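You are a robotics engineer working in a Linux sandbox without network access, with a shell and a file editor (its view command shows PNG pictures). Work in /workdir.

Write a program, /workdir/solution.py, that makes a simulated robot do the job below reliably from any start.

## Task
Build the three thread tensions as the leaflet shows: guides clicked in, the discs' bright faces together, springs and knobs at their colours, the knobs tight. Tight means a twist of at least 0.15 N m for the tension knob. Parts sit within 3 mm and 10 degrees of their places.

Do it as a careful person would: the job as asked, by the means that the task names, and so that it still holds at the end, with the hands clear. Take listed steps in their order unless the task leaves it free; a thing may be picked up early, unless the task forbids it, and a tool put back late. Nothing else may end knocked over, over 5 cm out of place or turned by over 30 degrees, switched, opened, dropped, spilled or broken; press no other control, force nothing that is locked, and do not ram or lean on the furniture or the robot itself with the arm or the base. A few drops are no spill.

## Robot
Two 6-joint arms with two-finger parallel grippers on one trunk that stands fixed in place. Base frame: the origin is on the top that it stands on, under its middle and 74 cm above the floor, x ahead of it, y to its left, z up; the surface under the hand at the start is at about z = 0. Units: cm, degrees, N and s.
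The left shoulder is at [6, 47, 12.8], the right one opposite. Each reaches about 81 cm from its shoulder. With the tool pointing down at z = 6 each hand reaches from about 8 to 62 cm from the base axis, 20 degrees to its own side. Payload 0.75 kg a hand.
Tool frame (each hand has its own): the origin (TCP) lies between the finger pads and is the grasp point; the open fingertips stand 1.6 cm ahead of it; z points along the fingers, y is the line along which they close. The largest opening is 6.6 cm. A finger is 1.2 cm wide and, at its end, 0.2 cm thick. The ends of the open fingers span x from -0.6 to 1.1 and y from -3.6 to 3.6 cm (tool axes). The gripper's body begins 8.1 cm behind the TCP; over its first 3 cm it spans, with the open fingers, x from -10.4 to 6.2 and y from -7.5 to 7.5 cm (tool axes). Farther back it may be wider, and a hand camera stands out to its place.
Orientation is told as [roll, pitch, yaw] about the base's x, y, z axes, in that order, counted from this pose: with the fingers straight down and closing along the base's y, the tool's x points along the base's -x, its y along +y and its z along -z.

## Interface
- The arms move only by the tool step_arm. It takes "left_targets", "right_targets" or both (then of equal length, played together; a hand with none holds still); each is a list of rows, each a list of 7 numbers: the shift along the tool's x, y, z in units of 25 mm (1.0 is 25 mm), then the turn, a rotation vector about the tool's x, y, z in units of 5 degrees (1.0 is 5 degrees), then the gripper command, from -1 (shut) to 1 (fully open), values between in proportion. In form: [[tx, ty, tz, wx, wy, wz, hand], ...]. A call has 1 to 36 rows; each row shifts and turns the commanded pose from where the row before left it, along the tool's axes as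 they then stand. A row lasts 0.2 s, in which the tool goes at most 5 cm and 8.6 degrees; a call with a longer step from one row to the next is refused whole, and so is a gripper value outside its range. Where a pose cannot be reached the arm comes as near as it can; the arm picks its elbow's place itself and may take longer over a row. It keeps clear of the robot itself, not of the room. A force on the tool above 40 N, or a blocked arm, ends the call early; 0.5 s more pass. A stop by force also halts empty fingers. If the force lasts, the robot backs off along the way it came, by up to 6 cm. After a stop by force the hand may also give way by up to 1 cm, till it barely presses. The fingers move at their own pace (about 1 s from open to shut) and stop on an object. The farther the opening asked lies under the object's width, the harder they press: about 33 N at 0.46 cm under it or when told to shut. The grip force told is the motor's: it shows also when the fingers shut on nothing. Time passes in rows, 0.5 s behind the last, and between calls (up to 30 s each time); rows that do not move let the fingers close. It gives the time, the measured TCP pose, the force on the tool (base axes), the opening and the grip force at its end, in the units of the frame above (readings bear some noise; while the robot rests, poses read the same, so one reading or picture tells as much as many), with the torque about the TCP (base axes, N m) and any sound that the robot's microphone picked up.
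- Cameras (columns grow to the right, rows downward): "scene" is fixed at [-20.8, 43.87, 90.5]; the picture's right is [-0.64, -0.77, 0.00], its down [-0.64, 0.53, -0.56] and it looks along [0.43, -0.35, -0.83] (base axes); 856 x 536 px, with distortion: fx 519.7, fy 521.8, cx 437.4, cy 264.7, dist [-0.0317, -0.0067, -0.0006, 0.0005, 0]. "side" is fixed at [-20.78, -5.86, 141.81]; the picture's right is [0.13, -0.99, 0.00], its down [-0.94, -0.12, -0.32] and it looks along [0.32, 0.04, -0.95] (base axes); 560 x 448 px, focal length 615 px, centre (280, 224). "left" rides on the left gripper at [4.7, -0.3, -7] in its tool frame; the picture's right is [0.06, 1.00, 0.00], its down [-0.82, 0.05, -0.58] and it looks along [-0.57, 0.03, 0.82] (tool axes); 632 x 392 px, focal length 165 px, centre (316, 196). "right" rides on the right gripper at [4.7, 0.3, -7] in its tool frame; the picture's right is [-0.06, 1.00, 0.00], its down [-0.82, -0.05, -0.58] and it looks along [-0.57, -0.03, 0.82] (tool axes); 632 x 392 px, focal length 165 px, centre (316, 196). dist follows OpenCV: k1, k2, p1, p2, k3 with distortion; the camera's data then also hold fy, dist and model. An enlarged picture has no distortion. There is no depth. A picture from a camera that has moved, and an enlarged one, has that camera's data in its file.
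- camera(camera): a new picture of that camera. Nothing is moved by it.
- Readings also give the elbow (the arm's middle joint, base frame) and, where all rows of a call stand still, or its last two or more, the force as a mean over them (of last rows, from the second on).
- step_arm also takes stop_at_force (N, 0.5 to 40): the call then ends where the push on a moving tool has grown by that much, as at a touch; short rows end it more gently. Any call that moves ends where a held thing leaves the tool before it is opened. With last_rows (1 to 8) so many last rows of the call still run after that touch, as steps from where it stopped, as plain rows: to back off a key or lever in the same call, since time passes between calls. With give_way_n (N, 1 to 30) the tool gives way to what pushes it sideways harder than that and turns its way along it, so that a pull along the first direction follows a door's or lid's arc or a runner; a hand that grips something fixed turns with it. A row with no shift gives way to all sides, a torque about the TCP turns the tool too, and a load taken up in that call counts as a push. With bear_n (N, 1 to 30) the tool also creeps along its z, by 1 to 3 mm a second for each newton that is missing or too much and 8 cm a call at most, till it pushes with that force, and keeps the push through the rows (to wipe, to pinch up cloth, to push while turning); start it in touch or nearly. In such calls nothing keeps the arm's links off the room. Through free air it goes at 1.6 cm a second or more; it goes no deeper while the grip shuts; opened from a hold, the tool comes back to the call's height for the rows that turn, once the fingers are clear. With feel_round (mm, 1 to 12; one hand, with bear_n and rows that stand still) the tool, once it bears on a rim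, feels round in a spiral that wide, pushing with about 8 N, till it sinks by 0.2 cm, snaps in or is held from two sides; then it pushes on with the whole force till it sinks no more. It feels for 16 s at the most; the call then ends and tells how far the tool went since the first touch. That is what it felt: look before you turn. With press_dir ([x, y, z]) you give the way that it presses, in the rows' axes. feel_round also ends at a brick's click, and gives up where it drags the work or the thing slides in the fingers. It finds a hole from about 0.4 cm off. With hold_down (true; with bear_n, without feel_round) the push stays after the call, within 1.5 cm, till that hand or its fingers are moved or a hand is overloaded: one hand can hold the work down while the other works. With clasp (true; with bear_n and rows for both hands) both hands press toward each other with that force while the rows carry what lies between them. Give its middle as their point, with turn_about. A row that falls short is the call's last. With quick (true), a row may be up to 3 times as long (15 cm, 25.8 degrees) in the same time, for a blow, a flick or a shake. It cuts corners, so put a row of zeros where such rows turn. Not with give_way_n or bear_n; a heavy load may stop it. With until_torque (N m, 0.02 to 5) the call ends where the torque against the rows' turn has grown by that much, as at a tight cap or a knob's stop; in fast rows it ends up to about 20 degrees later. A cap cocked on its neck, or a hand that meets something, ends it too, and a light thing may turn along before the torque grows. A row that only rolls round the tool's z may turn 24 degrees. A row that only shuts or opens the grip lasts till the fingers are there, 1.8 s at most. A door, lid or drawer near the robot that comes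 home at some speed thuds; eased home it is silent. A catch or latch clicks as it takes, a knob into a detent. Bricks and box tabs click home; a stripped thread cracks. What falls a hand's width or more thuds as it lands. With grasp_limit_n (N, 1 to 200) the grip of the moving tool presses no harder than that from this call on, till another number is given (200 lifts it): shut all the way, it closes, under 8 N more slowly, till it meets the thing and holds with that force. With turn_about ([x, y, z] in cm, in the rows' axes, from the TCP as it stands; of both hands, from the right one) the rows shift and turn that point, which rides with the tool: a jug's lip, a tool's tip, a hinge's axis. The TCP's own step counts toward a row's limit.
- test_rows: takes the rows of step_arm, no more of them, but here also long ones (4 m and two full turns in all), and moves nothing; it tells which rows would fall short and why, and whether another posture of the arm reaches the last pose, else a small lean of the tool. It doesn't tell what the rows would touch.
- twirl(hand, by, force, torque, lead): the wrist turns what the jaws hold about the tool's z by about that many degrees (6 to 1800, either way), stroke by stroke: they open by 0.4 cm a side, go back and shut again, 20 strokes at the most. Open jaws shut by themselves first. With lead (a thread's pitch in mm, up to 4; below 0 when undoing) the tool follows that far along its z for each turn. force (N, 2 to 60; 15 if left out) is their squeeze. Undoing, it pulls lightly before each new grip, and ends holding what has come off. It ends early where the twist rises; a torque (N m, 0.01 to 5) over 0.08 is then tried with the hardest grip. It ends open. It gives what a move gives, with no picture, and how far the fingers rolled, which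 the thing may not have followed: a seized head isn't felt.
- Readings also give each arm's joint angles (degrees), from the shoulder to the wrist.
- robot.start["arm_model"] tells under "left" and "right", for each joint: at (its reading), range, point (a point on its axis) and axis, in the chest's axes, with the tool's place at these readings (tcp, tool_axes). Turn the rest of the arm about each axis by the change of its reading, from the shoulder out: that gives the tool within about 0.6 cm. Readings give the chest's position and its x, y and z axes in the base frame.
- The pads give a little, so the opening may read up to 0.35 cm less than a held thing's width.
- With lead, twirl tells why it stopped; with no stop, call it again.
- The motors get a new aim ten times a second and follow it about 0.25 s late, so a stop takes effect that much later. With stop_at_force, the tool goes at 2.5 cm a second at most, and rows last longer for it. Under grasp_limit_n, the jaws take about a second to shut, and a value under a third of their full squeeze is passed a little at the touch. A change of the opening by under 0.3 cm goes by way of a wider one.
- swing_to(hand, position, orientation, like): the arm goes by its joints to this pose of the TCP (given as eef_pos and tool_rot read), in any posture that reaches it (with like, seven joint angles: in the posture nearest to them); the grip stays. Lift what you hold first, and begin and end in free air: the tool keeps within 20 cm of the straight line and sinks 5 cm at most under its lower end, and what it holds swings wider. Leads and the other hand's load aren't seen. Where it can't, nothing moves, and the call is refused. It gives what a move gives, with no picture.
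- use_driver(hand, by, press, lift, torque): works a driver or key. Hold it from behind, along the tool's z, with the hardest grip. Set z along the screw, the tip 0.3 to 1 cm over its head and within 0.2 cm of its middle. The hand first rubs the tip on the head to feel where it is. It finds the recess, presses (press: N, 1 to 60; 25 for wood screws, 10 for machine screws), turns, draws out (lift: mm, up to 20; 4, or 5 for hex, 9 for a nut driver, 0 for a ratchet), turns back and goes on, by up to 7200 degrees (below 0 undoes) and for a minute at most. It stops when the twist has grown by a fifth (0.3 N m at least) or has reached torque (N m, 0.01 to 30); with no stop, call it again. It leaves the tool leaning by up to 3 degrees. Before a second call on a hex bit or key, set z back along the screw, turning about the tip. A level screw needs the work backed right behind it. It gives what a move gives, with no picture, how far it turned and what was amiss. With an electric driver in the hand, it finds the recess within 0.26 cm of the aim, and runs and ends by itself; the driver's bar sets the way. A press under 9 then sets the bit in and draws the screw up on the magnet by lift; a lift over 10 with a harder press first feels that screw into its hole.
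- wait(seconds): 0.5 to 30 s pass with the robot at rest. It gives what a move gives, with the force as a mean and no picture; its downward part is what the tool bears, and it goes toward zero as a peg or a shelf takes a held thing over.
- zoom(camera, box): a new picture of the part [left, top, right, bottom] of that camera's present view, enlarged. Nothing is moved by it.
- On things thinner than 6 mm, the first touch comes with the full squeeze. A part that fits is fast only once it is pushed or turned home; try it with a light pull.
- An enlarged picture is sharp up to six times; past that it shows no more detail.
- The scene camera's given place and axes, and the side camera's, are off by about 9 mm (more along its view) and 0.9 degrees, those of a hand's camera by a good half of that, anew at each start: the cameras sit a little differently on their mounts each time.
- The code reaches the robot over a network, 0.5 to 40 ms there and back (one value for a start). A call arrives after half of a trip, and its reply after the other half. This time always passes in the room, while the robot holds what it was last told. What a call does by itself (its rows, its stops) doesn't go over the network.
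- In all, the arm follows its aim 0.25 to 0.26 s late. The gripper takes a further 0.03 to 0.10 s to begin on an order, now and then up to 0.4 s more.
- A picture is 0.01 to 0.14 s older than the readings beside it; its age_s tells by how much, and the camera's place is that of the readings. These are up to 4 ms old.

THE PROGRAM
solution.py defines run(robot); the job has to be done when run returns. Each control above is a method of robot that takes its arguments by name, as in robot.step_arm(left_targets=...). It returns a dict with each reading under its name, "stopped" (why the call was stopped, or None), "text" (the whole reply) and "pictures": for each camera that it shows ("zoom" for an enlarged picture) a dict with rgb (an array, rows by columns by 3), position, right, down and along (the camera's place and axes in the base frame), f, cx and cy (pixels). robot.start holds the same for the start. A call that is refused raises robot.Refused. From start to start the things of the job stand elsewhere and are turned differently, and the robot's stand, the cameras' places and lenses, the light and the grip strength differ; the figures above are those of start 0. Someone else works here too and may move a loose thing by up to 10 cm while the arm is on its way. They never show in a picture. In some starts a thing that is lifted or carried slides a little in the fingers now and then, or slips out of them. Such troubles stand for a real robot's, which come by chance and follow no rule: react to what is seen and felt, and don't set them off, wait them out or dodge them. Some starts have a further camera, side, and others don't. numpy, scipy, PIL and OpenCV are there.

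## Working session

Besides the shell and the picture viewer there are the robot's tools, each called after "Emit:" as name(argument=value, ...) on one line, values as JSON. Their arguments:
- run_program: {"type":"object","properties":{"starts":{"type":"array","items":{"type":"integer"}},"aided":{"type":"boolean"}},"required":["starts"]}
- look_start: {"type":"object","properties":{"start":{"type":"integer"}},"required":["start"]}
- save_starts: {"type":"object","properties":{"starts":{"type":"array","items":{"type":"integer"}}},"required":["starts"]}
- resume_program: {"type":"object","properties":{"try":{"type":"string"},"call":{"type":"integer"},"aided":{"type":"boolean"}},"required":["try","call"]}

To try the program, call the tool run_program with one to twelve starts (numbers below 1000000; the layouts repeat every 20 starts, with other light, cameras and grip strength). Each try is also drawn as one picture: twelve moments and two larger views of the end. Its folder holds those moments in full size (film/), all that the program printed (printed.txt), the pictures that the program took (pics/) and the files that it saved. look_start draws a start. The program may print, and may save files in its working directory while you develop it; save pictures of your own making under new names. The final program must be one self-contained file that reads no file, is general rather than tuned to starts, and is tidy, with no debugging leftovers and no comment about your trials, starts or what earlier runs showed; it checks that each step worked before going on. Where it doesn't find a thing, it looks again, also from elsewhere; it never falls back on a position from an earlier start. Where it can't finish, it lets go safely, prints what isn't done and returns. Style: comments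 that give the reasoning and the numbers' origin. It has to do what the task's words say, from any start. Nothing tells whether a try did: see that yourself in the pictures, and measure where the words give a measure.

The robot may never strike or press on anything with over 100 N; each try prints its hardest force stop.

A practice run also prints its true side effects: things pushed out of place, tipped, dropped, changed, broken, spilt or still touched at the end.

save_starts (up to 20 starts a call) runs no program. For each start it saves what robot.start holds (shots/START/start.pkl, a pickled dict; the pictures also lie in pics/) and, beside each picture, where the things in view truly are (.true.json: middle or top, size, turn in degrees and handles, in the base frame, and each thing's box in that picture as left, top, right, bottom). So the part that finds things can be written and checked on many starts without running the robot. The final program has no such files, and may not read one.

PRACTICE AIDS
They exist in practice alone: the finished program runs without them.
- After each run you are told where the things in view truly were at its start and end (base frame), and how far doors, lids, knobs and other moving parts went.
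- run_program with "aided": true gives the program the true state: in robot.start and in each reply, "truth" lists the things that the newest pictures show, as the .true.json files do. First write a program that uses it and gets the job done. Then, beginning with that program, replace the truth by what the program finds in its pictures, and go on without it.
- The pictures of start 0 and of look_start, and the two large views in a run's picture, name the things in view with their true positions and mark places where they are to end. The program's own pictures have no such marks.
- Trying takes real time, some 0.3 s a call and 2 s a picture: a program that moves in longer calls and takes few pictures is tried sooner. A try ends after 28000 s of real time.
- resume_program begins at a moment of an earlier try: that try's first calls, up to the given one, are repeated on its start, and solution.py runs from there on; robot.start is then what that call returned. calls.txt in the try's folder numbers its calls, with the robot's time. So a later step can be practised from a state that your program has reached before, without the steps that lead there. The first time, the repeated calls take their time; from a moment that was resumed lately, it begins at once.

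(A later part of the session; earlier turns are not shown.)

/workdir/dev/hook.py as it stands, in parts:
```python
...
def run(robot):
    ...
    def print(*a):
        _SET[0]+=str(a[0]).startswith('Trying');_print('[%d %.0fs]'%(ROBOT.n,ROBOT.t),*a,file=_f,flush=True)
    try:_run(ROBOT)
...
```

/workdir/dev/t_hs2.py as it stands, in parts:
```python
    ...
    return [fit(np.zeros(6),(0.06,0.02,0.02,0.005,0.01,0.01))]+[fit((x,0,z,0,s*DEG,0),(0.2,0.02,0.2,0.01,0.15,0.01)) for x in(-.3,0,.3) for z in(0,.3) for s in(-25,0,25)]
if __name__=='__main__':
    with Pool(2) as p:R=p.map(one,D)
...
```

Emit:
run_program(starts=[212,213,214,215,216,217,218,219,201,204,209,211])

```text
start 212: the program ran to its end; ended at 1362 s after 673 calls; force stops 0; side effects: none; picture: runs/024_start212/film.png
truly, at the start (base frame, cm): tension disc middle [11.5, 11.5, 2.3], turned -90.0 degrees; tension disc middle [18.0, 11.5, 2.3], turned -90.0 degrees; spring seat middle [24.5, 11.5, 2.5], turned -90.0 degrees; tension spring middle [24.5, -26.3, 2.9], turned -90.0 degrees; tension disc middle [11.5, 17.3, 2.3], turned -90.0 degrees; tension disc middle [18.0, 17.3, 2.3], turned -90.0 degrees; spring seat middle [24.5, 17.3, 2.5], turned -90.0 degrees; tension spring middle [24.5, -32.1, 2.9], turned -90.0 degrees; tension disc middle [11.5, 23.1, 2.3], turned -90.0 degrees; tension disc middle [18.0, 23.1, 2.3], turned -90.0 degrees; spring seat middle [24.5, 23.1, 2.5], turned -90.0 degrees; tension spring middle [24.5, -20.5, 2.9], turned -90.0 degrees; tension knob middle [18.4, -38.3, 1.1], turned 26.0 degrees; thread guide middle [6.0, -17.4, 1.5], turned -157.0 degrees; tension knob middle [17.5, -20.5, 2.4], turned -90.0 degrees; thread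 guide middle [12.7, -22.7, 2.8], turned -104.0 degrees
truly, at the end (base frame, cm): tension disc middle [15.1, 2.5, 4.4], turned -44.0 degrees; tension disc middle [15.1, 2.5, 4.7], turned -116.0 degrees; spring seat middle [15.1, 2.5, 5.3], turned -106.0 degrees; tension spring middle [15.1, 2.4, 6.4], turned -62.0 degrees; tension disc middle [15.1, -4.6, 4.4], turned -72.0 degrees; tension disc middle [15.1, -4.6, 4.7], turned -108.0 degrees; spring seat middle [15.2, -4.6, 5.3], turned -119.0 degrees; tension spring middle [15.1, -4.5, 6.4], turned -44.0 degrees; tension disc middle [15.1, -11.5, 4.4], turned -104.0 degrees; tension disc middle [15.2, -11.6, 4.7], turned -122.0 degrees; spring seat middle [15.1, -11.6, 5.3], turned -136.0 degrees; tension spring middle [15.1, -11.6, 6.4], turned -67.0 degrees; tension knob middle [15.1, 2.4, 8.3], turned 104.0 degrees; thread guide middle [18.9, 2.4, 4.5], turned -90.0 degrees; tension knob middle [15.1, -4.6, 8.3], turned 50.0 degrees; thread guide middle [18.9, -4.6, 4.5], turned -91.0 degrees
Trying again: no hand can get at the dark disc.
The three tensions are built.

start 213: the program ran to its end; ended at 1447 s after 684 calls; force stops 0; side effects: none; picture: runs/024_start213/film.png
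truly, at the start (base frame, cm): tension disc middle [11.5, 21.5, 2.3], turned -90.0 degrees; tension disc middle [18.0, 21.5, 2.3], turned -90.0 degrees; spring seat middle [24.5, 21.5, 2.5], turned -90.0 degrees; tension spring middle [24.5, -16.3, 2.9], turned -90.0 degrees; tension disc middle [11.5, 27.3, 2.3], turned -90.0 degrees; tension disc middle [18.0, 27.3, 2.3], turned -90.0 degrees; spring seat middle [24.5, 27.3, 2.5], turned -90.0 degrees; tension spring middle [24.5, -22.1, 2.9], turned -90.0 degrees; tension disc middle [11.5, 33.1, 2.3], turned -90.0 degrees; tension disc middle [18.0, 33.1, 2.3], turned -90.0 degrees; spring seat middle [24.5, 33.1, 2.5], turned -90.0 degrees; tension spring middle [24.5, -10.5, 2.9], turned -90.0 degrees; tension knob middle [17.5, -22.1, 2.4], turned -90.0 degrees; thread guide middle [1.1, -10.3, 1.5], turned 142.0 degrees; tension knob middle [17.2, -9.7, 2.4], turned 83.0 degrees; thread guide middle [6.3, -14.1, 1.5], turned 66.0 degrees
truly, at the end (base frame, cm): tension disc middle [15.2, 12.5, 4.4], turned -46.0 degrees; tension disc middle [15.2, 12.5, 4.7], turned -104.0 degrees; spring seat middle [15.2, 12.5, 5.3], turned -118.0 degrees; tension spring middle [15.1, 12.5, 6.4], turned -75.0 degrees; tension disc middle [15.2, 5.5, 4.4], turned -73.0 degrees; tension disc middle [15.2, 5.5, 4.7], turned -109.0 degrees; spring seat middle [15.2, 5.5, 5.3], turned -122.0 degrees; tension spring middle [15.2, 5.6, 6.4], turned -56.0 degrees; tension disc middle [15.2, -1.5, 4.4], turned -23.0 degrees; tension disc middle [15.2, -1.5, 4.7], turned -74.0 degrees; spring seat middle [15.2, -1.5, 5.3], turned -125.0 degrees; tension spring middle [15.2, -1.5, 6.4], turned -70.0 degrees; tension knob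 middle [15.2, 12.5, 8.3], turned -65.0 degrees; thread guide middle [19.0, 12.5, 4.5], turned -90.0 degrees; tension knob middle [15.2, 5.5, 8.3], turned -170.0 degrees; thread guide middle [19.0, 5.5, 4.5], turned 90.0 degrees
Trying again: the bright guide sits askew in the fingers.
The three tensions are built.

start 214: the program ran to its end; ended at 1279 s after 627 calls; force stops 0; side effects: none; picture: runs/024_start214/film.png
truly, at the start (base frame, cm): tension disc middle [16.5, 16.5, 2.3], turned -90.0 degrees; tension disc middle [23.0, 16.5, 2.3], turned -90.0 degrees; spring seat middle [29.5, 16.5, 2.5], turned -90.0 degrees; tension spring middle [29.5, -21.3, 2.9], turned -90.0 degrees; tension disc middle [16.5, 22.3, 2.3], turned -90.0 degrees; tension disc middle [23.0, 22.3, 2.3], turned -90.0 degrees; spring seat middle [29.5, 22.3, 2.5], turned -90.0 degrees; tension spring middle [29.5, -27.1, 2.9], turned -90.0 degrees; tension disc middle [16.5, 28.1, 2.3], turned -90.0 degrees; tension disc middle [23.0, 28.1, 2.3], turned -90.0 degrees; spring seat middle [29.5, 28.1, 2.5], turned -90.0 degrees; tension spring middle [29.5, -15.5, 2.9], turned -90.0 degrees; tension knob middle [20.9, -36.2, 1.1], turned -64.0 degrees; thread guide middle [12.8, -19.1, 2.8], turned 162.0 degrees; tension knob middle [22.5, -15.5, 2.4], turned -90.0 degrees; thread guide middle [6.3, -24.6, 1.5], turned 12.0 degrees
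truly, at the end (base frame, cm): tension disc middle [20.1, 7.5, 4.4], turned -46.0 degrees; tension disc middle [20.0, 7.5, 4.7], turned -94.0 degrees; spring seat middle [20.1, 7.5, 5.3], turned -88.0 degrees; tension spring middle [20.0, 7.4, 6.4], turned -62.0 degrees; tension disc middle [20.1, 0.5, 4.4], turned -73.0 degrees; tension disc middle [20.1, 0.5, 4.7], turned -81.0 degrees; spring seat middle [20.1, 0.5, 5.3], turned -86.0 degrees; tension spring middle [20.1, 0.5, 6.4], turned -61.0 degrees; tension disc middle [20.1, -6.5, 4.4], turned -105.0 degrees; tension disc middle [20.1, -6.5, 4.7], turned -123.0 degrees; spring seat middle [20.2, -6.5, 5.3], turned -127.0 degrees; tension spring middle [20.2, -6.4, 6.4], turned -68.0 degrees; tension knob middle [20.1, 7.5, 8.3], turned 44.0 degrees; thread guide middle [23.9, 7.6, 4.5], turned 90.0 degrees; tension knob middle [20.1, 0.5, 8.3], turned -24.0 degrees; thread guide middle [23.9, 0.6, 4.5], turned 90.0 degrees
The three tensions are built.

start 215: the program ran to its end; ended at 1446 s after 705 calls; force stops 0; side effects: none; picture: runs/024_start215/film.png
truly, at the start (base frame, cm): tension disc middle [11.5, 16.5, 2.3], turned -90.0 degrees; tension disc middle [18.0, 16.5, 2.3], turned -90.0 degrees; spring seat middle [24.5, 16.5, 2.5], turned -90.0 degrees; tension spring middle [24.5, -21.3, 2.9], turned -90.0 degrees; tension disc middle [11.5, 22.3, 2.3], turned -90.0 degrees; tension disc middle [18.0, 22.3, 2.3], turned -90.0 degrees; spring seat middle [24.5, 22.3, 2.5], turned -90.0 degrees; tension spring middle [24.5, -27.1, 2.9], turned -90.0 degrees; tension disc middle [11.5, 28.1, 2.3], turned -90.0 degrees; tension disc middle [18.0, 28.1, 2.3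], turned -90.0 degrees; spring seat middle [24.5, 28.1, 2.5], turned -90.0 degrees; tension spring middle [24.5, -15.5, 2.9], turned -90.0 degrees; tension knob middle [22.8, -31.8, 1.8], turned 67.0 degrees; thread guide middle [7.8, -15.0, 2.8], turned 149.0 degrees; tension knob middle [17.5, -15.5, 2.4], turned -90.0 degrees; thread guide middle [10.0, -18.7, 2.8], turned -147.0 degrees
truly, at the end (base frame, cm): tension disc middle [15.2, 7.5, 4.4], turned -34.0 degrees; tension disc middle [15.2, 7.5, 4.7], turned -53.0 degrees; spring seat middle [15.2, 7.5, 5.3], turned -110.0 degrees; tension spring middle [15.1, 7.4, 6.4], turned -60.0 degrees; tension disc middle [15.1, 0.5, 4.4], turned -73.0 degrees; tension disc middle [15.2, 0.5, 4.7], turned -89.0 degrees; spring seat middle [15.2, 0.5, 5.3], turned -117.0 degrees; tension spring middle [15.1, 0.4, 6.4], turned -81.0 degrees; tension disc middle [15.1, -6.5, 4.4], turned -60.0 degrees; tension disc middle [15.2, -6.5, 4.7], turned -82.0 degrees; spring seat middle [15.2, -6.5, 5.3], turned -103.0 degrees; tension spring middle [15.2, -6.5, 6.4], turned -67.0 degrees; tension knob middle [15.2, 7.5, 8.3], turned 121.0 degrees; thread guide middle [19.0, 7.5, 4.5], turned 89.0 degrees; tension knob middle [15.2, 0.5, 8.3], turned -106.0 degrees; thread guide middle [19.0, 0.5, 4.5], turned 90.0 degrees
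The three tensions are built.

start 216: the program ran to its end; ended at 1459 s after 716 calls; force stops 0; side effects: none; picture: runs/024_start216/film.png
truly, at the start (base frame, cm): tension disc middle [26.5, 21.5, 2.3], turned -90.0 degrees; tension disc middle [33.0, 21.5, 2.3], turned -90.0 degrees; spring seat middle [39.5, 21.5, 2.5], turned -90.0 degrees; tension spring middle [39.5, -16.3, 2.9], turned -90.0 degrees; tension disc middle [26.5, 27.3, 2.3], turned -90.0 degrees; tension disc middle [33.0, 27.3, 2.3], turned -90.0 degrees; spring seat middle [39.5, 27.3, 2.5], turned -90.0 degrees; tension spring middle [39.5, -22.1, 2.9], turned -90.0 degrees; tension disc middle [26.5, 33.1, 2.3], turned -90.0 degrees; tension disc middle [33.0, 33.1, 2.3], turned -90.0 degrees; spring seat middle [39.5, 33.1, 2.5], turned -90.0 degrees; tension spring middle [39.5, -10.5, 2.9], turned -90.0 degrees; tension knob middle [32.5, -31.9, 1.1], turned -99.0 degrees; thread guide middle [22.6, -11.9, 2.8], turned -135.0 degrees; tension knob middle [32.5, -10.5, 2.4], turned -90.0 degrees; thread guide middle [19.7, -19.9, 1.5], turned 165.0 degrees
truly, at the end (base frame, cm): tension disc middle [30.2, 12.5, 4.4], turned -61.0 degrees; tension disc middle [30.2, 12.5, 4.7], turned -97.0 degrees; spring seat middle [30.2, 12.5, 5.3], turned -108.0 degrees; tension spring middle [30.2, 12.4, 6.4], turned 179.0 degrees; tension disc middle [30.2, 5.5, 4.4], turned -89.0 degrees; tension disc middle [30.2, 5.5, 4.7], turned -110.0 degrees; spring seat middle [30.2, 5.5, 5.3], turned -124.0 degrees; tension spring middle [30.2, 5.5, 6.4], turned -16.0 degrees; tension disc middle [30.2, -1.5, 4.4], turned -118.0 degrees; tension disc middle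 [30.2, -1.5, 4.7], turned -125.0 degrees; spring seat middle [30.3, -1.5, 5.3], turned -130.0 degrees; tension spring middle [30.2, -1.6, 6.4], turned -77.0 degrees; tension knob middle [30.2, 12.5, 8.3], turned 27.0 degrees; thread guide middle [34.0, 12.5, 4.5], turned -90.0 degrees; tension knob middle [30.2, 5.5, 8.3], turned -103.0 degrees; thread guide middle [34.0, 5.5, 4.5], turned 89.0 degrees
Trying again: the fingers missed the bright guide.
The three tensions are built.

start 217: the program ran to its end; ended at 1352 s after 671 calls; force stops 0; side effects: none; picture: runs/024_start217/film.png
truly, at the start (base frame, cm): tension disc middle [21.5, 21.5, 2.3], turned -90.0 degrees; tension disc middle [28.0, 21.5, 2.3], turned -90.0 degrees; spring seat middle [34.5, 21.5, 2.5], turned -90.0 degrees; tension spring middle [34.5, -16.3, 2.9], turned -90.0 degrees; tension disc middle [21.5, 27.3, 2.3], turned -90.0 degrees; tension disc middle [28.0, 27.3, 2.3], turned -90.0 degrees; spring seat middle [34.5, 27.3, 2.5], turned -90.0 degrees; tension spring middle [34.5, -22.1, 2.9], turned -90.0 degrees; tension disc middle [21.5, 33.1, 2.3], turned -90.0 degrees; tension disc middle [28.0, 33.1, 2.3], turned -90.0 degrees; spring seat middle [34.5, 33.1, 2.5], turned -90.0 degrees; tension spring middle [34.5, -10.5, 2.9], turned -90.0 degrees; tension knob middle [27.5, -22.1, 2.4], turned -90.0 degrees; thread guide middle [12.2, -10.0, 1.5], turned -106.0 degrees; tension knob middle [25.6, -8.9, 2.4], turned 2.0 degrees; thread guide middle [13.3, -16.2, 1.5], turned 142.0 degrees
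truly, at the end (base frame, cm): tension disc middle [25.1, 12.5, 4.4], turned -58.0 degrees; tension disc middle [25.2, 12.5, 4.7], turned -101.0 degrees; spring seat middle [25.2, 12.5, 5.3], turned -105.0 degrees; tension spring middle [25.2, 12.4, 6.4], turned -115.0 degrees; tension disc middle [25.2, 5.5, 4.4], turned -87.0 degrees; tension disc middle [25.2, 5.5, 4.7], turned -118.0 degrees; spring seat middle [25.2, 5.6, 5.3], turned -107.0 degrees; tension spring middle [25.2, 5.6, 6.4], turned -126.0 degrees; tension disc middle [25.1, -1.5, 4.4], turned -118.0 degrees; tension disc middle [25.2, -1.5, 4.7], turned -128.0 degrees; spring seat middle [25.2, -1.5, 5.3], turned -135.0 degrees; tension spring middle [25.2, -1.5, 6.4], turned -76.0 degrees; tension knob middle [25.2, 12.5, 8.3], turned -96.0 degrees; thread guide middle [29.0, 12.5, 4.5], turned -90.0 degrees; tension knob middle [25.2, 5.5, 8.3], turned 75.0 degrees; thread guide middle [29.0, 5.5, 4.5], turned 90.0 degrees
The three tensions are built.

start 218: the program ran to its end; ended at 1348 s after 688 calls; force stops 0; side effects: none; picture: runs/024_start218/film.png
truly, at the start (base frame, cm): tension disc middle [21.5, 11.5, 2.3], turned -90.0 degrees; tension disc middle [28.0, 11.5, 2.3], turned -90.0 degrees; spring seat middle [34.5, 11.5, 2.5], turned -90.0 degrees; tension spring middle [34.5, -26.3, 2.9], turned -90.0 degrees; tension disc middle [21.5, 17.3, 2.3], turned -90.0 degrees; tension disc middle [28.0, 17.3, 2.3], turned -90.0 degrees; spring seat middle [34.5, 17.3, 2.5], turned -90.0 degrees; tension spring middle [34.5, -32.1, 2.9], turned -90.0 degrees; tension disc middle [21.5, 23.1, 2.3], turned -90.0 degrees; tension disc middle [28.0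, 23.1, 2.3], turned -90.0 degrees; spring seat middle [34.5, 23.1, 2.5], turned -90.0 degrees; tension spring middle [34.5, -20.5, 2.9], turned -90.0 degrees; tension knob middle [25.5, -40.5, 1.1], turned -120.0 degrees; thread guide middle [14.1, -20.4, 0.4], turned -116.0 degrees; tension knob middle [29.9, -21.1, 2.4], turned 150.0 degrees; thread guide middle [15.5, -28.0, 1.5], turned 124.0 degrees
truly, at the end (base frame, cm): tension disc middle [25.1, 2.5, 4.4], turned -59.0 degrees; tension disc middle [25.1, 2.5, 4.7], turned -69.0 degrees; spring seat middle [25.1, 2.5, 5.3], turned -72.0 degrees; tension spring middle [25.1, 2.4, 6.4], turned -81.0 degrees; tension disc middle [25.1, -4.5, 4.4], turned -106.0 degrees; tension disc middle [25.1, -4.5, 4.7], turned -130.0 degrees; spring seat middle [25.1, -4.5, 5.3], turned -109.0 degrees; tension spring middle [25.1, -4.4, 6.4], turned -35.0 degrees; tension disc middle [25.2, -11.5, 4.4], turned -105.0 degrees; tension disc middle [25.2, -11.5, 4.7], turned -154.0 degrees; spring seat middle [25.2, -11.5, 5.3], turned -119.0 degrees; tension spring middle [25.2, -11.4, 6.4], turned -65.0 degrees; tension knob middle [25.1, 2.5, 8.3], turned 59.0 degrees; thread guide middle [29.0, -11.5, 4.5], turned -90.0 degrees; tension knob middle [25.1, -4.5, 8.3], turned -72.0 degrees; thread guide middle [28.9, 2.5, 4.5], turned 90.0 degrees
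The three tensions are built.

start 219: the program ran to its end; ended at 1381 s after 690 calls; force stops 0; side effects: none; picture: runs/024_start219/film.png
truly, at the start (base frame, cm): tension disc middle [11.5, 21.5, 2.3], turned -90.0 degrees; tension disc middle [18.0, 21.5, 2.3], turned -90.0 degrees; spring seat middle [24.5, 21.5, 2.5], turned -90.0 degrees; tension spring middle [24.5, -16.3, 2.9], turned -90.0 degrees; tension disc middle [11.5, 27.3, 2.3], turned -90.0 degrees; tension disc middle [18.0, 27.3, 2.3], turned -90.0 degrees; spring seat middle [24.5, 27.3, 2.5], turned -90.0 degrees; tension spring middle [24.5, -22.1, 2.9], turned -90.0 degrees; tension disc middle [11.5, 33.1, 2.3], turned -90.0 degrees; tension disc middle [18.0, 33.1, 2.3], turned -90.0 degrees; spring seat middle [24.5, 33.1, 2.5], turned -90.0 degrees; tension spring middle [24.5, -10.5, 2.9], turned -90.0 degrees; tension knob middle [13.1, -28.3, 1.1], turned -25.0 degrees; thread guide middle [2.7, -12.5, 1.5], turned -12.0 degrees; tension knob middle [19.5, -10.7, 2.4], turned 127.0 degrees; thread guide middle [8.7, -17.7, 2.8], turned -121.0 degrees
truly, at the end (base frame, cm): tension disc middle [15.2, 12.5, 4.4], turned -48.0 degrees; tension disc middle [15.2, 12.5, 4.7], turned -76.0 degrees; spring seat middle [15.2, 12.5, 5.3], turned -74.0 degrees; tension spring middle [15.1, 12.4, 6.4], turned -77.0 degrees; tension disc middle [15.2, 5.6, 4.4], turned -62.0 degrees; tension disc middle [15.2, 5.5, 4.7], turned -91.0 degrees; spring seat middle [15.1, 5.5, 5.3], turned -98.0 degrees; tension spring middle [15.1, 5.5, 6.4], turned -63.0 degrees; tension disc middle [15.2, -1.4, 4.4], turned -46.0 degrees; tension disc middle [15.2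, -1.4, 4.7], turned -84.0 degrees; spring seat middle [15.2, -1.4, 5.3], turned -120.0 degrees; tension spring middle [15.1, -1.5, 6.4], turned -65.0 degrees; tension knob middle [15.2, 12.5, 8.3], turned 3.0 degrees; thread guide middle [19.0, 12.5, 4.5], turned -90.0 degrees; tension knob middle [15.2, 5.5, 8.3], turned -100.0 degrees; thread guide middle [19.0, 5.5, 4.5], turned -90.0 degrees
The three tensions are built.

start 201: the program ran to its end; ended at 1591 s after 748 calls; force stops 0; side effects: none; picture: runs/024_start201/film.png
truly, at the start (base frame, cm): tension disc middle [21.5, 11.5, 2.3], turned -90.0 degrees; tension disc middle [28.0, 11.5, 2.3], turned -90.0 degrees; spring seat middle [34.5, 11.5, 2.5], turned -90.0 degrees; tension spring middle [34.5, -26.3, 2.9], turned -90.0 degrees; tension disc middle [21.5, 17.3, 2.3], turned -90.0 degrees; tension disc middle [28.0, 17.3, 2.3], turned -90.0 degrees; spring seat middle [34.5, 17.3, 2.5], turned -90.0 degrees; tension spring middle [34.5, -32.1, 2.9], turned -90.0 degrees; tension disc middle [21.5, 23.1, 2.3], turned -90.0 degrees; tension disc middle [28.0, 23.1, 2.3], turned -90.0 degrees; spring seat middle [34.5, 23.1, 2.5], turned -90.0 degrees; tension spring middle [34.5, -20.5, 2.9], turned -90.0 degrees; tension knob middle [27.3, -36.7, 1.8], turned -119.0 degrees; thread guide middle [15.1, -18.3, 1.5], turned 165.0 degrees; tension knob middle [27.5, -20.5, 2.4], turned -90.0 degrees; thread guide middle [23.3, -23.9, 2.8], turned -112.0 degrees
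truly, at the end (base frame, cm): tension disc middle [25.2, 2.5, 4.4], turned -60.0 degrees; tension disc middle [25.2, -4.4, 4.7], turned -66.0 degrees; spring seat middle [25.2, 2.6, 5.3], turned -74.0 degrees; tension spring middle [25.2, 2.6, 6.4], turned -74.0 degrees; tension disc middle [25.2, -4.5, 4.4], turned -107.0 degrees; tension disc middle [25.2, -11.4, 4.7], turned 160.0 degrees; spring seat middle [25.2, -4.5, 5.3], turned -112.0 degrees; tension spring middle [25.2, -4.4, 6.4], turned -65.0 degrees; tension disc middle [25.2, -11.5, 4.4], turned -90.0 degrees; tension disc middle [25.2, 2.6, 4.7], turned -113.0 degrees; spring seat middle [25.2, -11.4, 5.3], turned -124.0 degrees; tension spring middle [25.3, -11.4, 6.4], turned -73.0 degrees; tension knob middle [25.2, 2.5, 8.3], turned 142.0 degrees; thread guide middle [29.0, 2.5, 4.5], turned 90.0 degrees; tension knob middle [25.2, -4.5, 8.3], turned 19.0 degrees; thread guide middle [29.0, -4.5, 4.5], turned -90.0 degrees
The three tensions are built.

start 204: the program ran to its end; ended at 1397 s after 712 calls; force stops 0; side effects: none; picture: runs/024_start204/film.png
truly, at the start (base frame, cm): tension disc middle [26.5, 6.5, 2.3], turned -90.0 degrees; tension disc middle [33.0, 6.5, 2.3], turned -90.0 degrees; spring seat middle [39.5, 6.5, 2.5], turned -90.0 degrees; tension spring middle [39.5, -31.3, 2.9], turned -90.0 degrees; tension disc middle [26.5, 12.3, 2.3], turned -90.0 degrees; tension disc middle [33.0, 12.3, 2.3], turned -90.0 degrees; spring seat middle [39.5, 12.3, 2.5], turned -90.0 degrees; tension spring middle [39.5, -37.1, 2.9], turned -90.0 degrees; tension disc middle [26.5, 18.1, 2.3], turned -90.0 degrees; tension disc middle [33.0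, 18.1, 2.3], turned -90.0 degrees; spring seat middle [39.5, 18.1, 2.5], turned -90.0 degrees; tension spring middle [39.5, -25.5, 2.9], turned -90.0 degrees; tension knob middle [28.6, -42.9, 1.1], turned -138.0 degrees; thread guide middle [22.2, -19.6, 2.8], turned -161.0 degrees; tension knob middle [29.6, -25.3, 2.4], turned 63.0 degrees; thread guide middle [16.6, -29.2, 1.5], turned 3.0 degrees
truly, at the end (base frame, cm): tension disc middle [30.2, -2.5, 4.4], turned -60.0 degrees; tension disc middle [30.2, -2.5, 4.7], turned -56.0 degrees; spring seat middle [30.2, -2.4, 5.3], turned -88.0 degrees; tension spring middle [30.2, -2.6, 6.4], turned -60.0 degrees; tension disc middle [30.2, -9.5, 4.4], turned -107.0 degrees; tension disc middle [30.2, -9.5, 4.7], turned -97.0 degrees; spring seat middle [30.2, -9.5, 5.3], turned -106.0 degrees; tension spring middle [30.3, -9.4, 6.4], turned -44.0 degrees; tension disc middle [30.2, -16.5, 4.4], turned -132.0 degrees; tension disc middle [30.2, -16.5, 4.7], turned -126.0 degrees; spring seat middle [30.2, -16.5, 5.3], turned -148.0 degrees; tension spring middle [30.3, -16.4, 6.4], turned -69.0 degrees; tension knob middle [30.2, -2.5, 8.3], turned 106.0 degrees; thread guide middle [34.0, -2.5, 4.5], turned 90.0 degrees; tension knob middle [30.2, -9.5, 8.3], turned 180.0 degrees; thread guide middle [34.0, -9.5, 4.5], turned 90.0 degrees
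The three tensions are built.

start 209: the program ran to its end; ended at 1454 s after 746 calls; force stops 0; side effects: none; picture: runs/024_start209/film.png
truly, at the start (base frame, cm): tension disc middle [11.5, 16.5, 2.3], turned -90.0 degrees; tension disc middle [18.0, 16.5, 2.3], turned -90.0 degrees; spring seat middle [24.5, 16.5, 2.5], turned -90.0 degrees; tension spring middle [24.5, -21.3, 2.9], turned -90.0 degrees; tension disc middle [11.5, 22.3, 2.3], turned -90.0 degrees; tension disc middle [18.0, 22.3, 2.3], turned -90.0 degrees; spring seat middle [24.5, 22.3, 2.5], turned -90.0 degrees; tension spring middle [24.5, -27.1, 2.9], turned -90.0 degrees; tension disc middle [11.5, 28.1, 2.3], turned -90.0 degrees; tension disc middle [18.0, 28.1, 2.3], turned -90.0 degrees; spring seat middle [24.5, 28.1, 2.5], turned -90.0 degrees; tension spring middle [24.5, -15.5, 2.9], turned -90.0 degrees; tension knob middle [15.0, -31.9, 1.7], turned 155.0 degrees; thread guide middle [2.7, -12.3, 1.5], turned -89.0 degrees; tension knob middle [16.8, -16.6, 2.4], turned 6.0 degrees; thread guide middle [8.3, -23.5, 2.8], turned 107.0 degrees
truly, at the end (base frame, cm): tension disc middle [15.2, 7.5, 4.4], turned -46.0 degrees; tension disc middle [15.2, 7.5, 4.7], turned -62.0 degrees; spring seat middle [15.2, 7.5, 5.3], turned -118.0 degrees; tension spring middle [15.1, 7.4, 6.4], turned -63.0 degrees; tension disc middle [15.2, 0.5, 4.4], turned -75.0 degrees; tension disc middle [15.2, 0.5, 4.7], turned -144.0 degrees; spring seat middle [15.2, 0.6, 5.3], turned -136.0 degrees; tension spring middle [15.2, 0.6, 6.4], turned -50.0 degrees; tension disc middle [15.2, -6.5, 4.4], turned -60.0 degrees; tension disc middle [15.2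, -6.5, 4.7], turned -121.0 degrees; spring seat middle [15.2, -6.5, 5.3], turned -136.0 degrees; tension spring middle [15.2, -6.5, 6.4], turned -75.0 degrees; tension knob middle [15.2, 7.5, 8.3], turned -91.0 degrees; thread guide middle [19.0, 7.5, 4.5], turned -91.0 degrees; tension knob middle [15.2, 0.5, 8.3], turned -38.0 degrees; thread guide middle [19.0, 0.5, 4.5], turned 90.0 degrees
Trying again: the fingers missed the yellow knob.
The three tensions are built.

start 211: the program ran to its end; ended at 1375 s after 656 calls; force stops 0; side effects: none; picture: runs/024_start211/film.png
truly, at the start (base frame, cm): tension disc middle [11.5, 21.5, 2.3], turned -90.0 degrees; tension disc middle [18.0, 21.5, 2.3], turned -90.0 degrees; spring seat middle [24.5, 21.5, 2.5], turned -90.0 degrees; tension spring middle [24.5, -16.3, 2.9], turned -90.0 degrees; tension disc middle [11.5, 27.3, 2.3], turned -90.0 degrees; tension disc middle [18.0, 27.3, 2.3], turned -90.0 degrees; spring seat middle [24.5, 27.3, 2.5], turned -90.0 degrees; tension spring middle [24.5, -22.1, 2.9], turned -90.0 degrees; tension disc middle [11.5, 33.1, 2.3], turned -90.0 degrees; tension disc middle [18.0, 33.1, 2.3], turned -90.0 degrees; spring seat middle [24.5, 33.1, 2.5], turned -90.0 degrees; tension spring middle [24.5, -10.5, 2.9], turned -90.0 degrees; tension knob middle [19.3, -25.1, 2.4], turned 82.0 degrees; thread guide middle [3.7, -12.2, 1.5], turned -1.0 degrees; tension knob middle [17.5, -10.5, 2.4], turned -90.0 degrees; thread guide middle [3.7, -13.7, 0.4], turned 120.0 degrees
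truly, at the end (base frame, cm): tension disc middle [15.2, 12.5, 4.4], turned -28.0 degrees; tension disc middle [15.2, 12.5, 4.7], turned -112.0 degrees; spring seat middle [15.2, 12.4, 5.3], turned -108.0 degrees; tension spring middle [15.2, 12.5, 6.4], turned -66.0 degrees; tension disc middle [15.2, 5.5, 4.4], turned -73.0 degrees; tension disc middle [15.1, 5.5, 4.7], turned -111.0 degrees; spring seat middle [15.2, 5.5, 5.3], turned -119.0 degrees; tension spring middle [15.2, 5.4, 6.4], turned -56.0 degrees; tension disc middle [15.1, -1.6, 4.4], turned -43.0 degrees; tension disc middle [15.1, -1.5, 4.7], turned -90.0 degrees; spring seat middle [15.1, -1.5, 5.3], turned -130.0 degrees; tension spring middle [15.0, -1.5, 6.4], turned -24.0 degrees; tension knob middle [15.2, 12.5, 8.3], turned 155.0 degrees; thread guide middle [19.0, 12.4, 4.5], turned -91.0 degrees; tension knob middle [15.1, 5.5, 8.3], turned 18.0 degrees; thread guide middle [18.9, -1.6, 4.5], turned -90.0 degrees
The three tensions are built.
```

```bash
cd /workdir; ls runs/024_start212 runs/024_start212/film; ls runs/024_start212/pics | wc -l; ls runs/024_start212/pics | tail -5; head -5 runs/024_start212/calls.txt | cut -c1-300; tail -22 runs/024_start212/calls.txt | cut -c1-300; grep -c -i "snap\|thud" runs/024_*/calls.txt
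```

```text
runs/024_start212:
calls.txt
film
film.png
pics
printed.txt
solution.py

runs/024_start212/film:
00_0s.png
01_46s.png
02_102s.png
03_152s.png
04_219s.png
05_310s.png
06_447s.png
07_619s.png
08_850s.png
09_998s.png
10_1168s.png
11_1362s.png
324
668_zoom.png
727_right.json
727_right.png
728_zoom.json
728_zoom.png
1 0.8 s swing_to
2 4.9 s step_arm
3 6.2 s step_arm
4 6.3 s zoom
5 7.7 s step_arm
652 1320.0 s step_arm
653 1321.1 s step_arm
654 1322.2 s step_arm
655 1331.4 s step_arm
656 1332.3 s step_arm
657 1335.3 s step_arm
658 1336.4 s step_arm
659 1337.5 s step_arm
660 1338.6 s step_arm
661 1339.8 s step_arm
662 1345.2 s step_arm
663 1345.9 s step_arm
664 1346.6 s step_arm
665 1347.3 s step_arm
666 1348.0 s step_arm
667 1348.9 s step_arm
668 1349.7 s swing_to
669 1351.8 s step_arm
670 1354.8 s step_arm
671 1354.8 s camera
672 1354.9 s zoom
673 1361.9 s step_arm
runs/024_start201/calls.txt:0
runs/024_start204/calls.txt:0
runs/024_start209/calls.txt:0
runs/024_start211/calls.txt:0
runs/024_start212/calls.txt:0
runs/024_start213/calls.txt:0
runs/024_start214/calls.txt:0
runs/024_start215/calls.txt:0
runs/024_start216/calls.txt:0
runs/024_start217/calls.txt:0
runs/024_start218/calls.txt:0
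runs/024_start219/calls.txt:0
```

View /workdir/runs/024_start212/film.png

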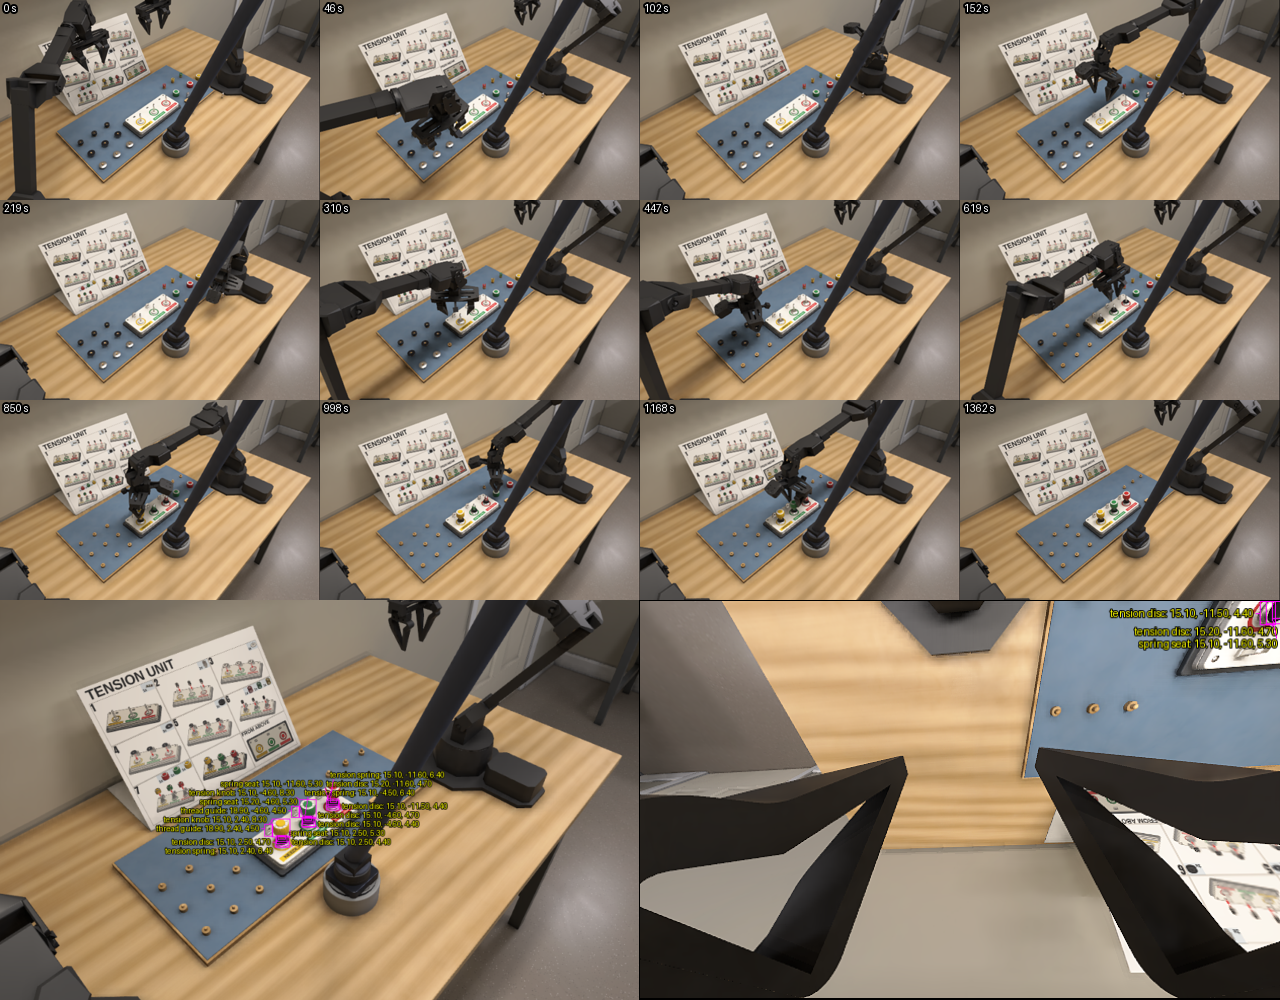

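```bash
cd /workdir && cat > dev/ends.py <<'EOF'
import sys,glob,os,re,cv2,numpy as np
pre=sys.argv[1]
def num(f):return int(os.path.basename(f).split('_')[0])
A=[];B=[]
for d in sorted(glob.glob('/workdir/runs/%s_*'%pre)):
    z=sorted(glob.glob(d+'/pics/*_zoom.png'),key=num)[-1]
    w=sorted([f for f in glob.glob(d+'/pics/*.png') if 'zoom' not in f],key=num)[-1]
    for f,L in((z,A),(w,B)):
        im=cv2.imread(f)
        if L is B:im=cv2.resize(im[:250,115:517],(632,392),interpolation=cv2.INTER_CUBIC)
        im=cv2.resize(im,(632,392));cv2.putText(im,d.split('start')[1],(5,28),0,1,(255,0,255),2);L.append(im)
for L,o in((A,'m1'),(B,'m2')):
    while len(L)%3:L.append(L[0]*0)
    M=np.vstack([np.hstack(L[i:i+3]) for i in range(0,len(L),3)])
    cv2.imwrite('/workdir/view/%s.jpg'%o,cv2.resize(M,None,fx=.8,fy=.8,interpolation=cv2.INTER_AREA),[1,90])
EOF
python3 dev/ends.py 024
```

```text
(no output)
```

View /workdir/view/m1.jpg

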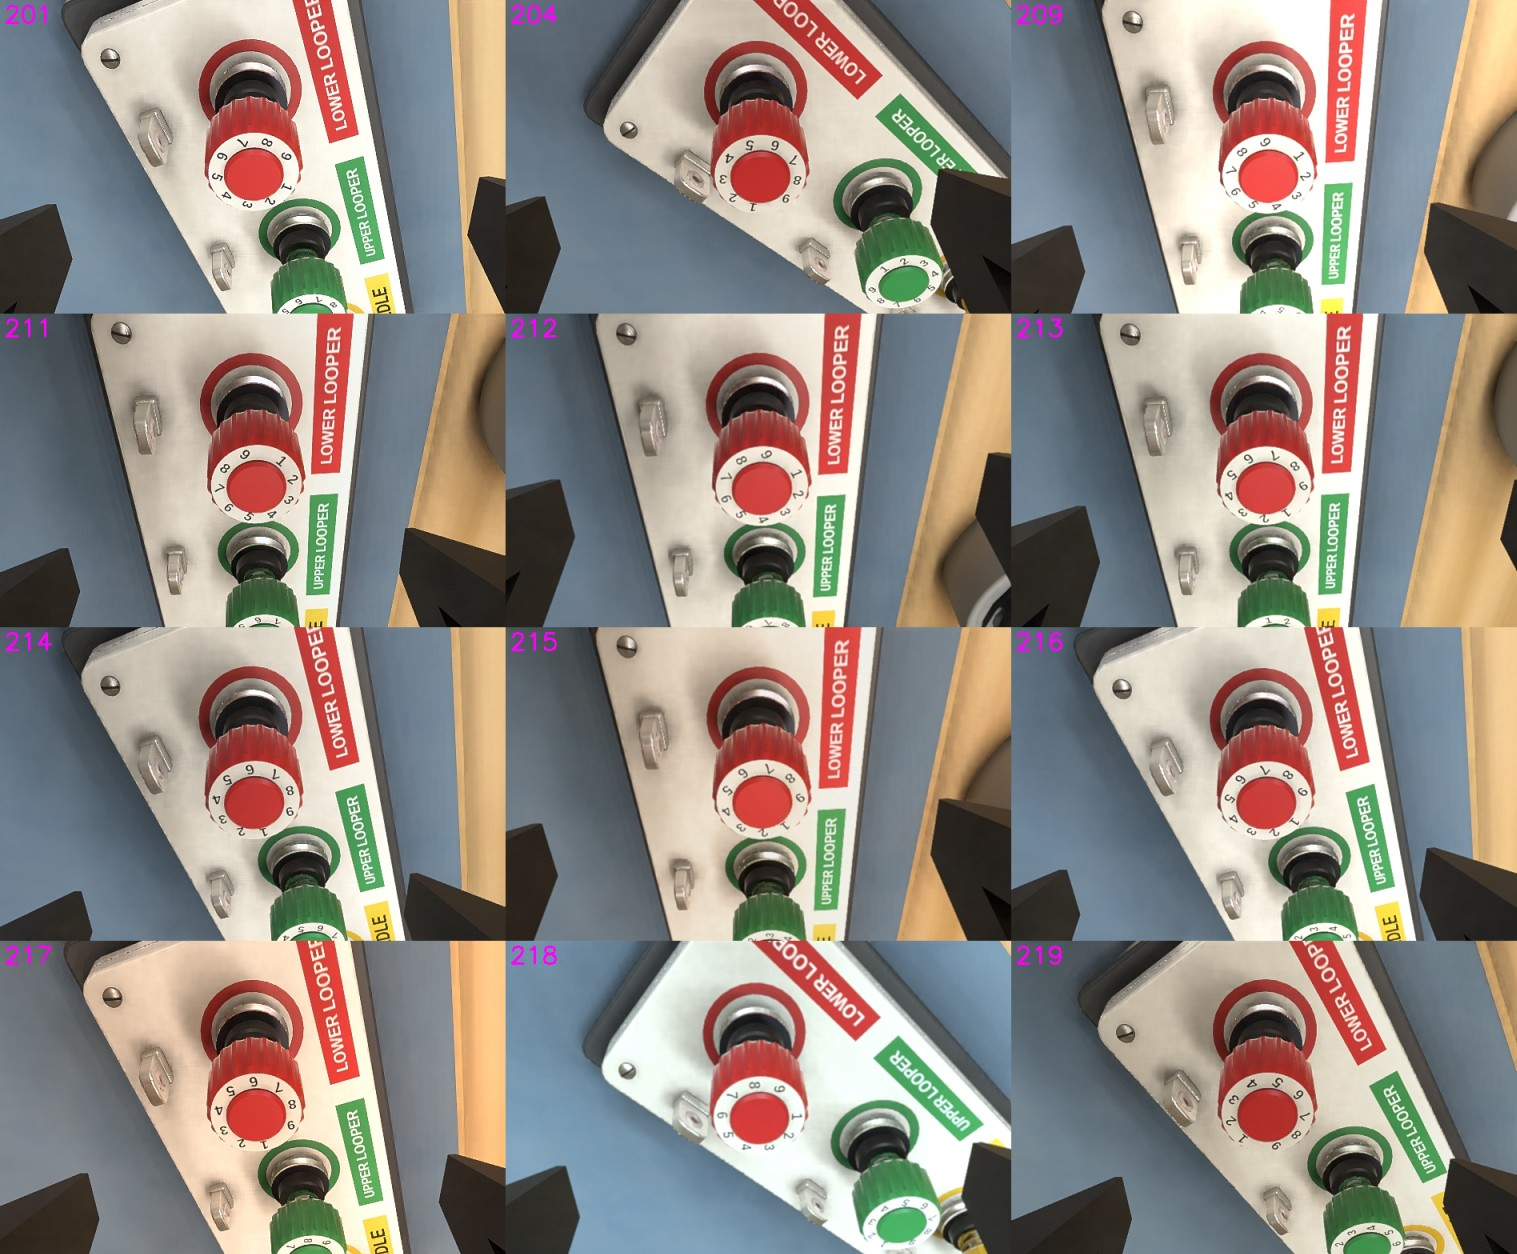

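View /workdir/view/m2.jpg

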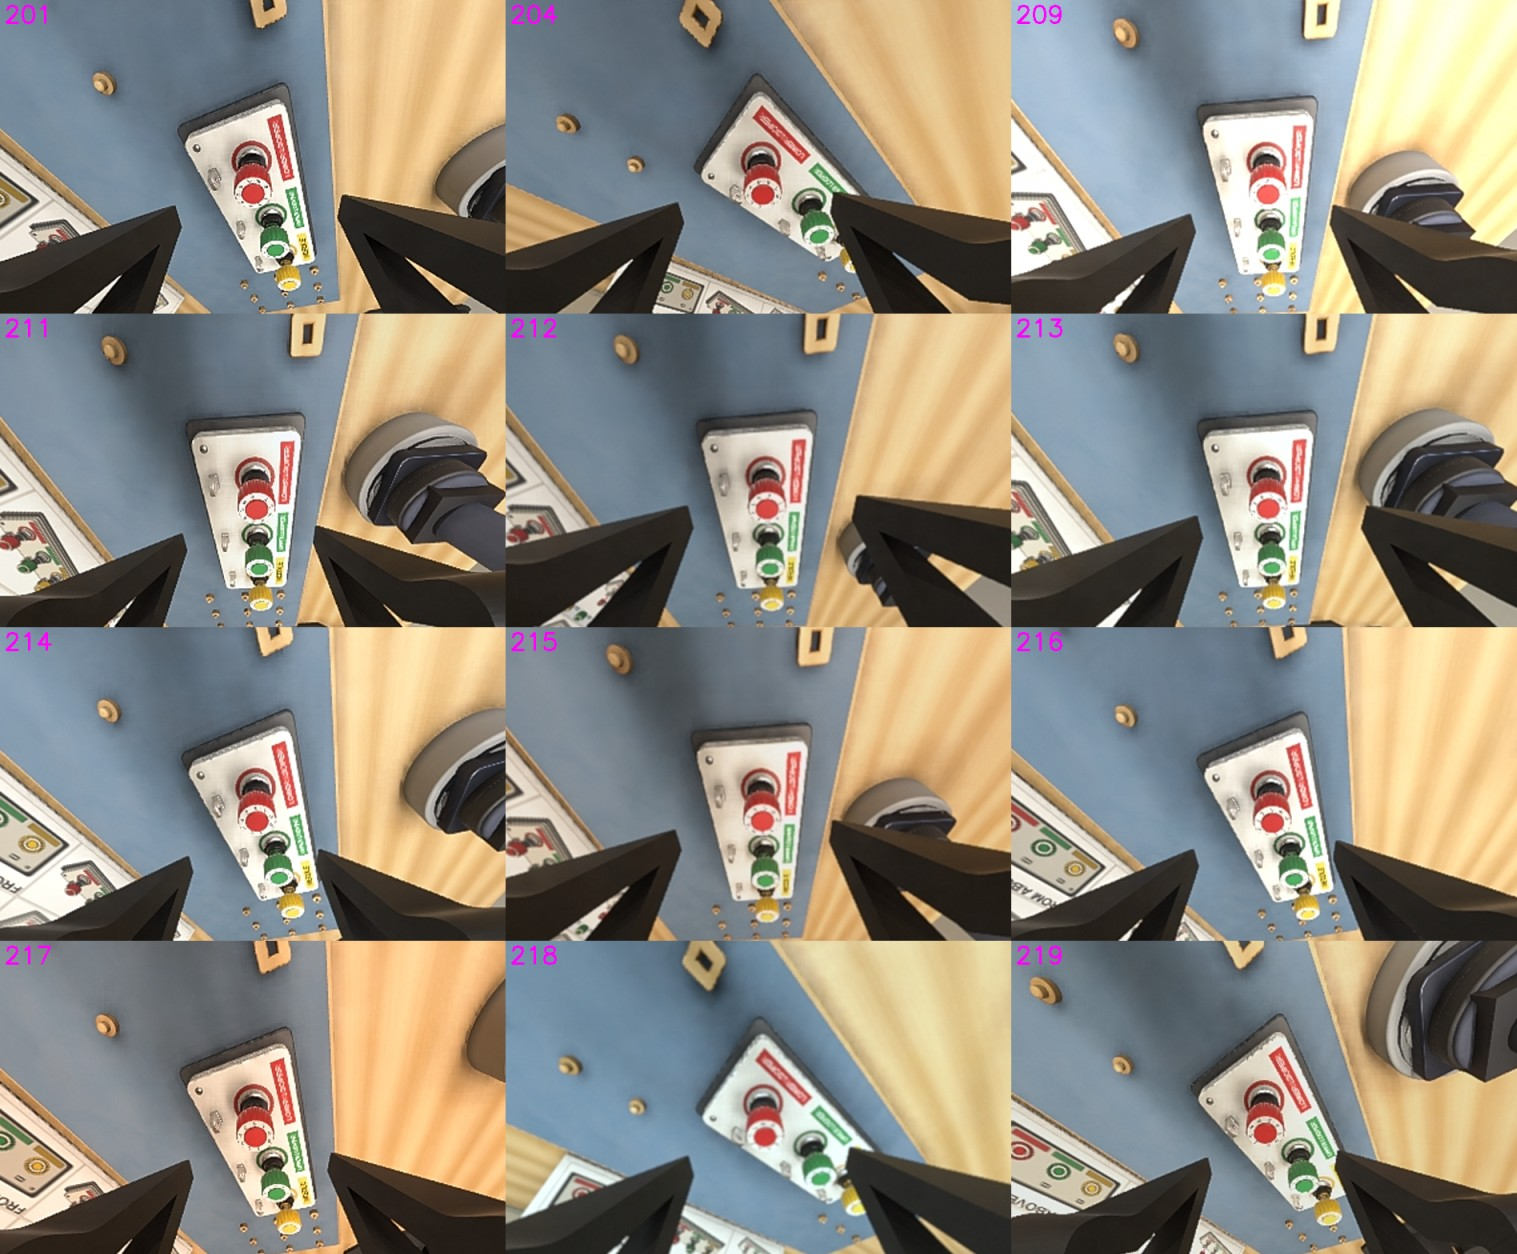

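```bash
cd /workdir && cat runs/024_start212/pics/728_zoom.json | head -c 900; echo; cat > dev/fp.py <<'EOF'
# sheet of a final run's pictures: fp.py RUN cols scale from to [z|a]   (indices in picture order)
import sys,glob,os,json,cv2,numpy as np
def num(f):return int(os.path.basename(f).split('_')[0])
def pictures(run):
    d='/workdir/runs/'+run
    F=sorted([f for f in glob.glob(d+'/pics/*.png') if num(f)>0],key=num)
    C=[l.split() for l in open(d+'/calls.txt')];C=[c for c in C if c[3] in('camera','zoom')]
    assert len(F)==len(C),(len(F),len(C))
    return [(int(c[0]),float(c[1]),f) for c,f in zip(C,F)]
def sheet(ims,cols,scale,out='m1'):
    while len(ims)%cols:ims.append(ims[0]*0)
    M=np.vstack([np.hstack(ims[i:i+cols]) for i in range(0,len(ims),cols)])
    cv2.imwrite('/workdir/view/%s.jpg'%out,cv2.resize(M,None,fx=scale,fy=scale,interpolation=cv2.INTER_AREA),[1,90])
if __name__=='__main__':
    run,cols,scale,a,b=sys.argv[1:6];ims=[]
    for n,t,f in pictures(run):
        if float(a)<=t<=float(b) and ('zoom' in f or sys.argv[6]=='a'):
            im=cv2.resize(cv2.imread(f),(632,392));cv2.putText(im,'%d %.0fs'%(n,t),(5,36),0,1.3,(255,0,255),3);ims.append(im)
    sheet(ims,int(cols),float(scale),*sys.argv[7:])
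EOF
python3 dev/fp.py 024_start212 6 0.4 270 560 z m1; python3 dev/fp.py 024_start213 6 0.4 75 370 z m2
```

```text
{"position": [14.77, -21.99, 23.04], "right": [-0.9956, 0.0763, 0.0537], "down": [0.0911, 0.6725, 0.7344], "along": [0.0199, 0.7361, -0.6766], "f": 658.4, "cx": 292.0, "cy": 380.0, "age_s": 0.09}
```

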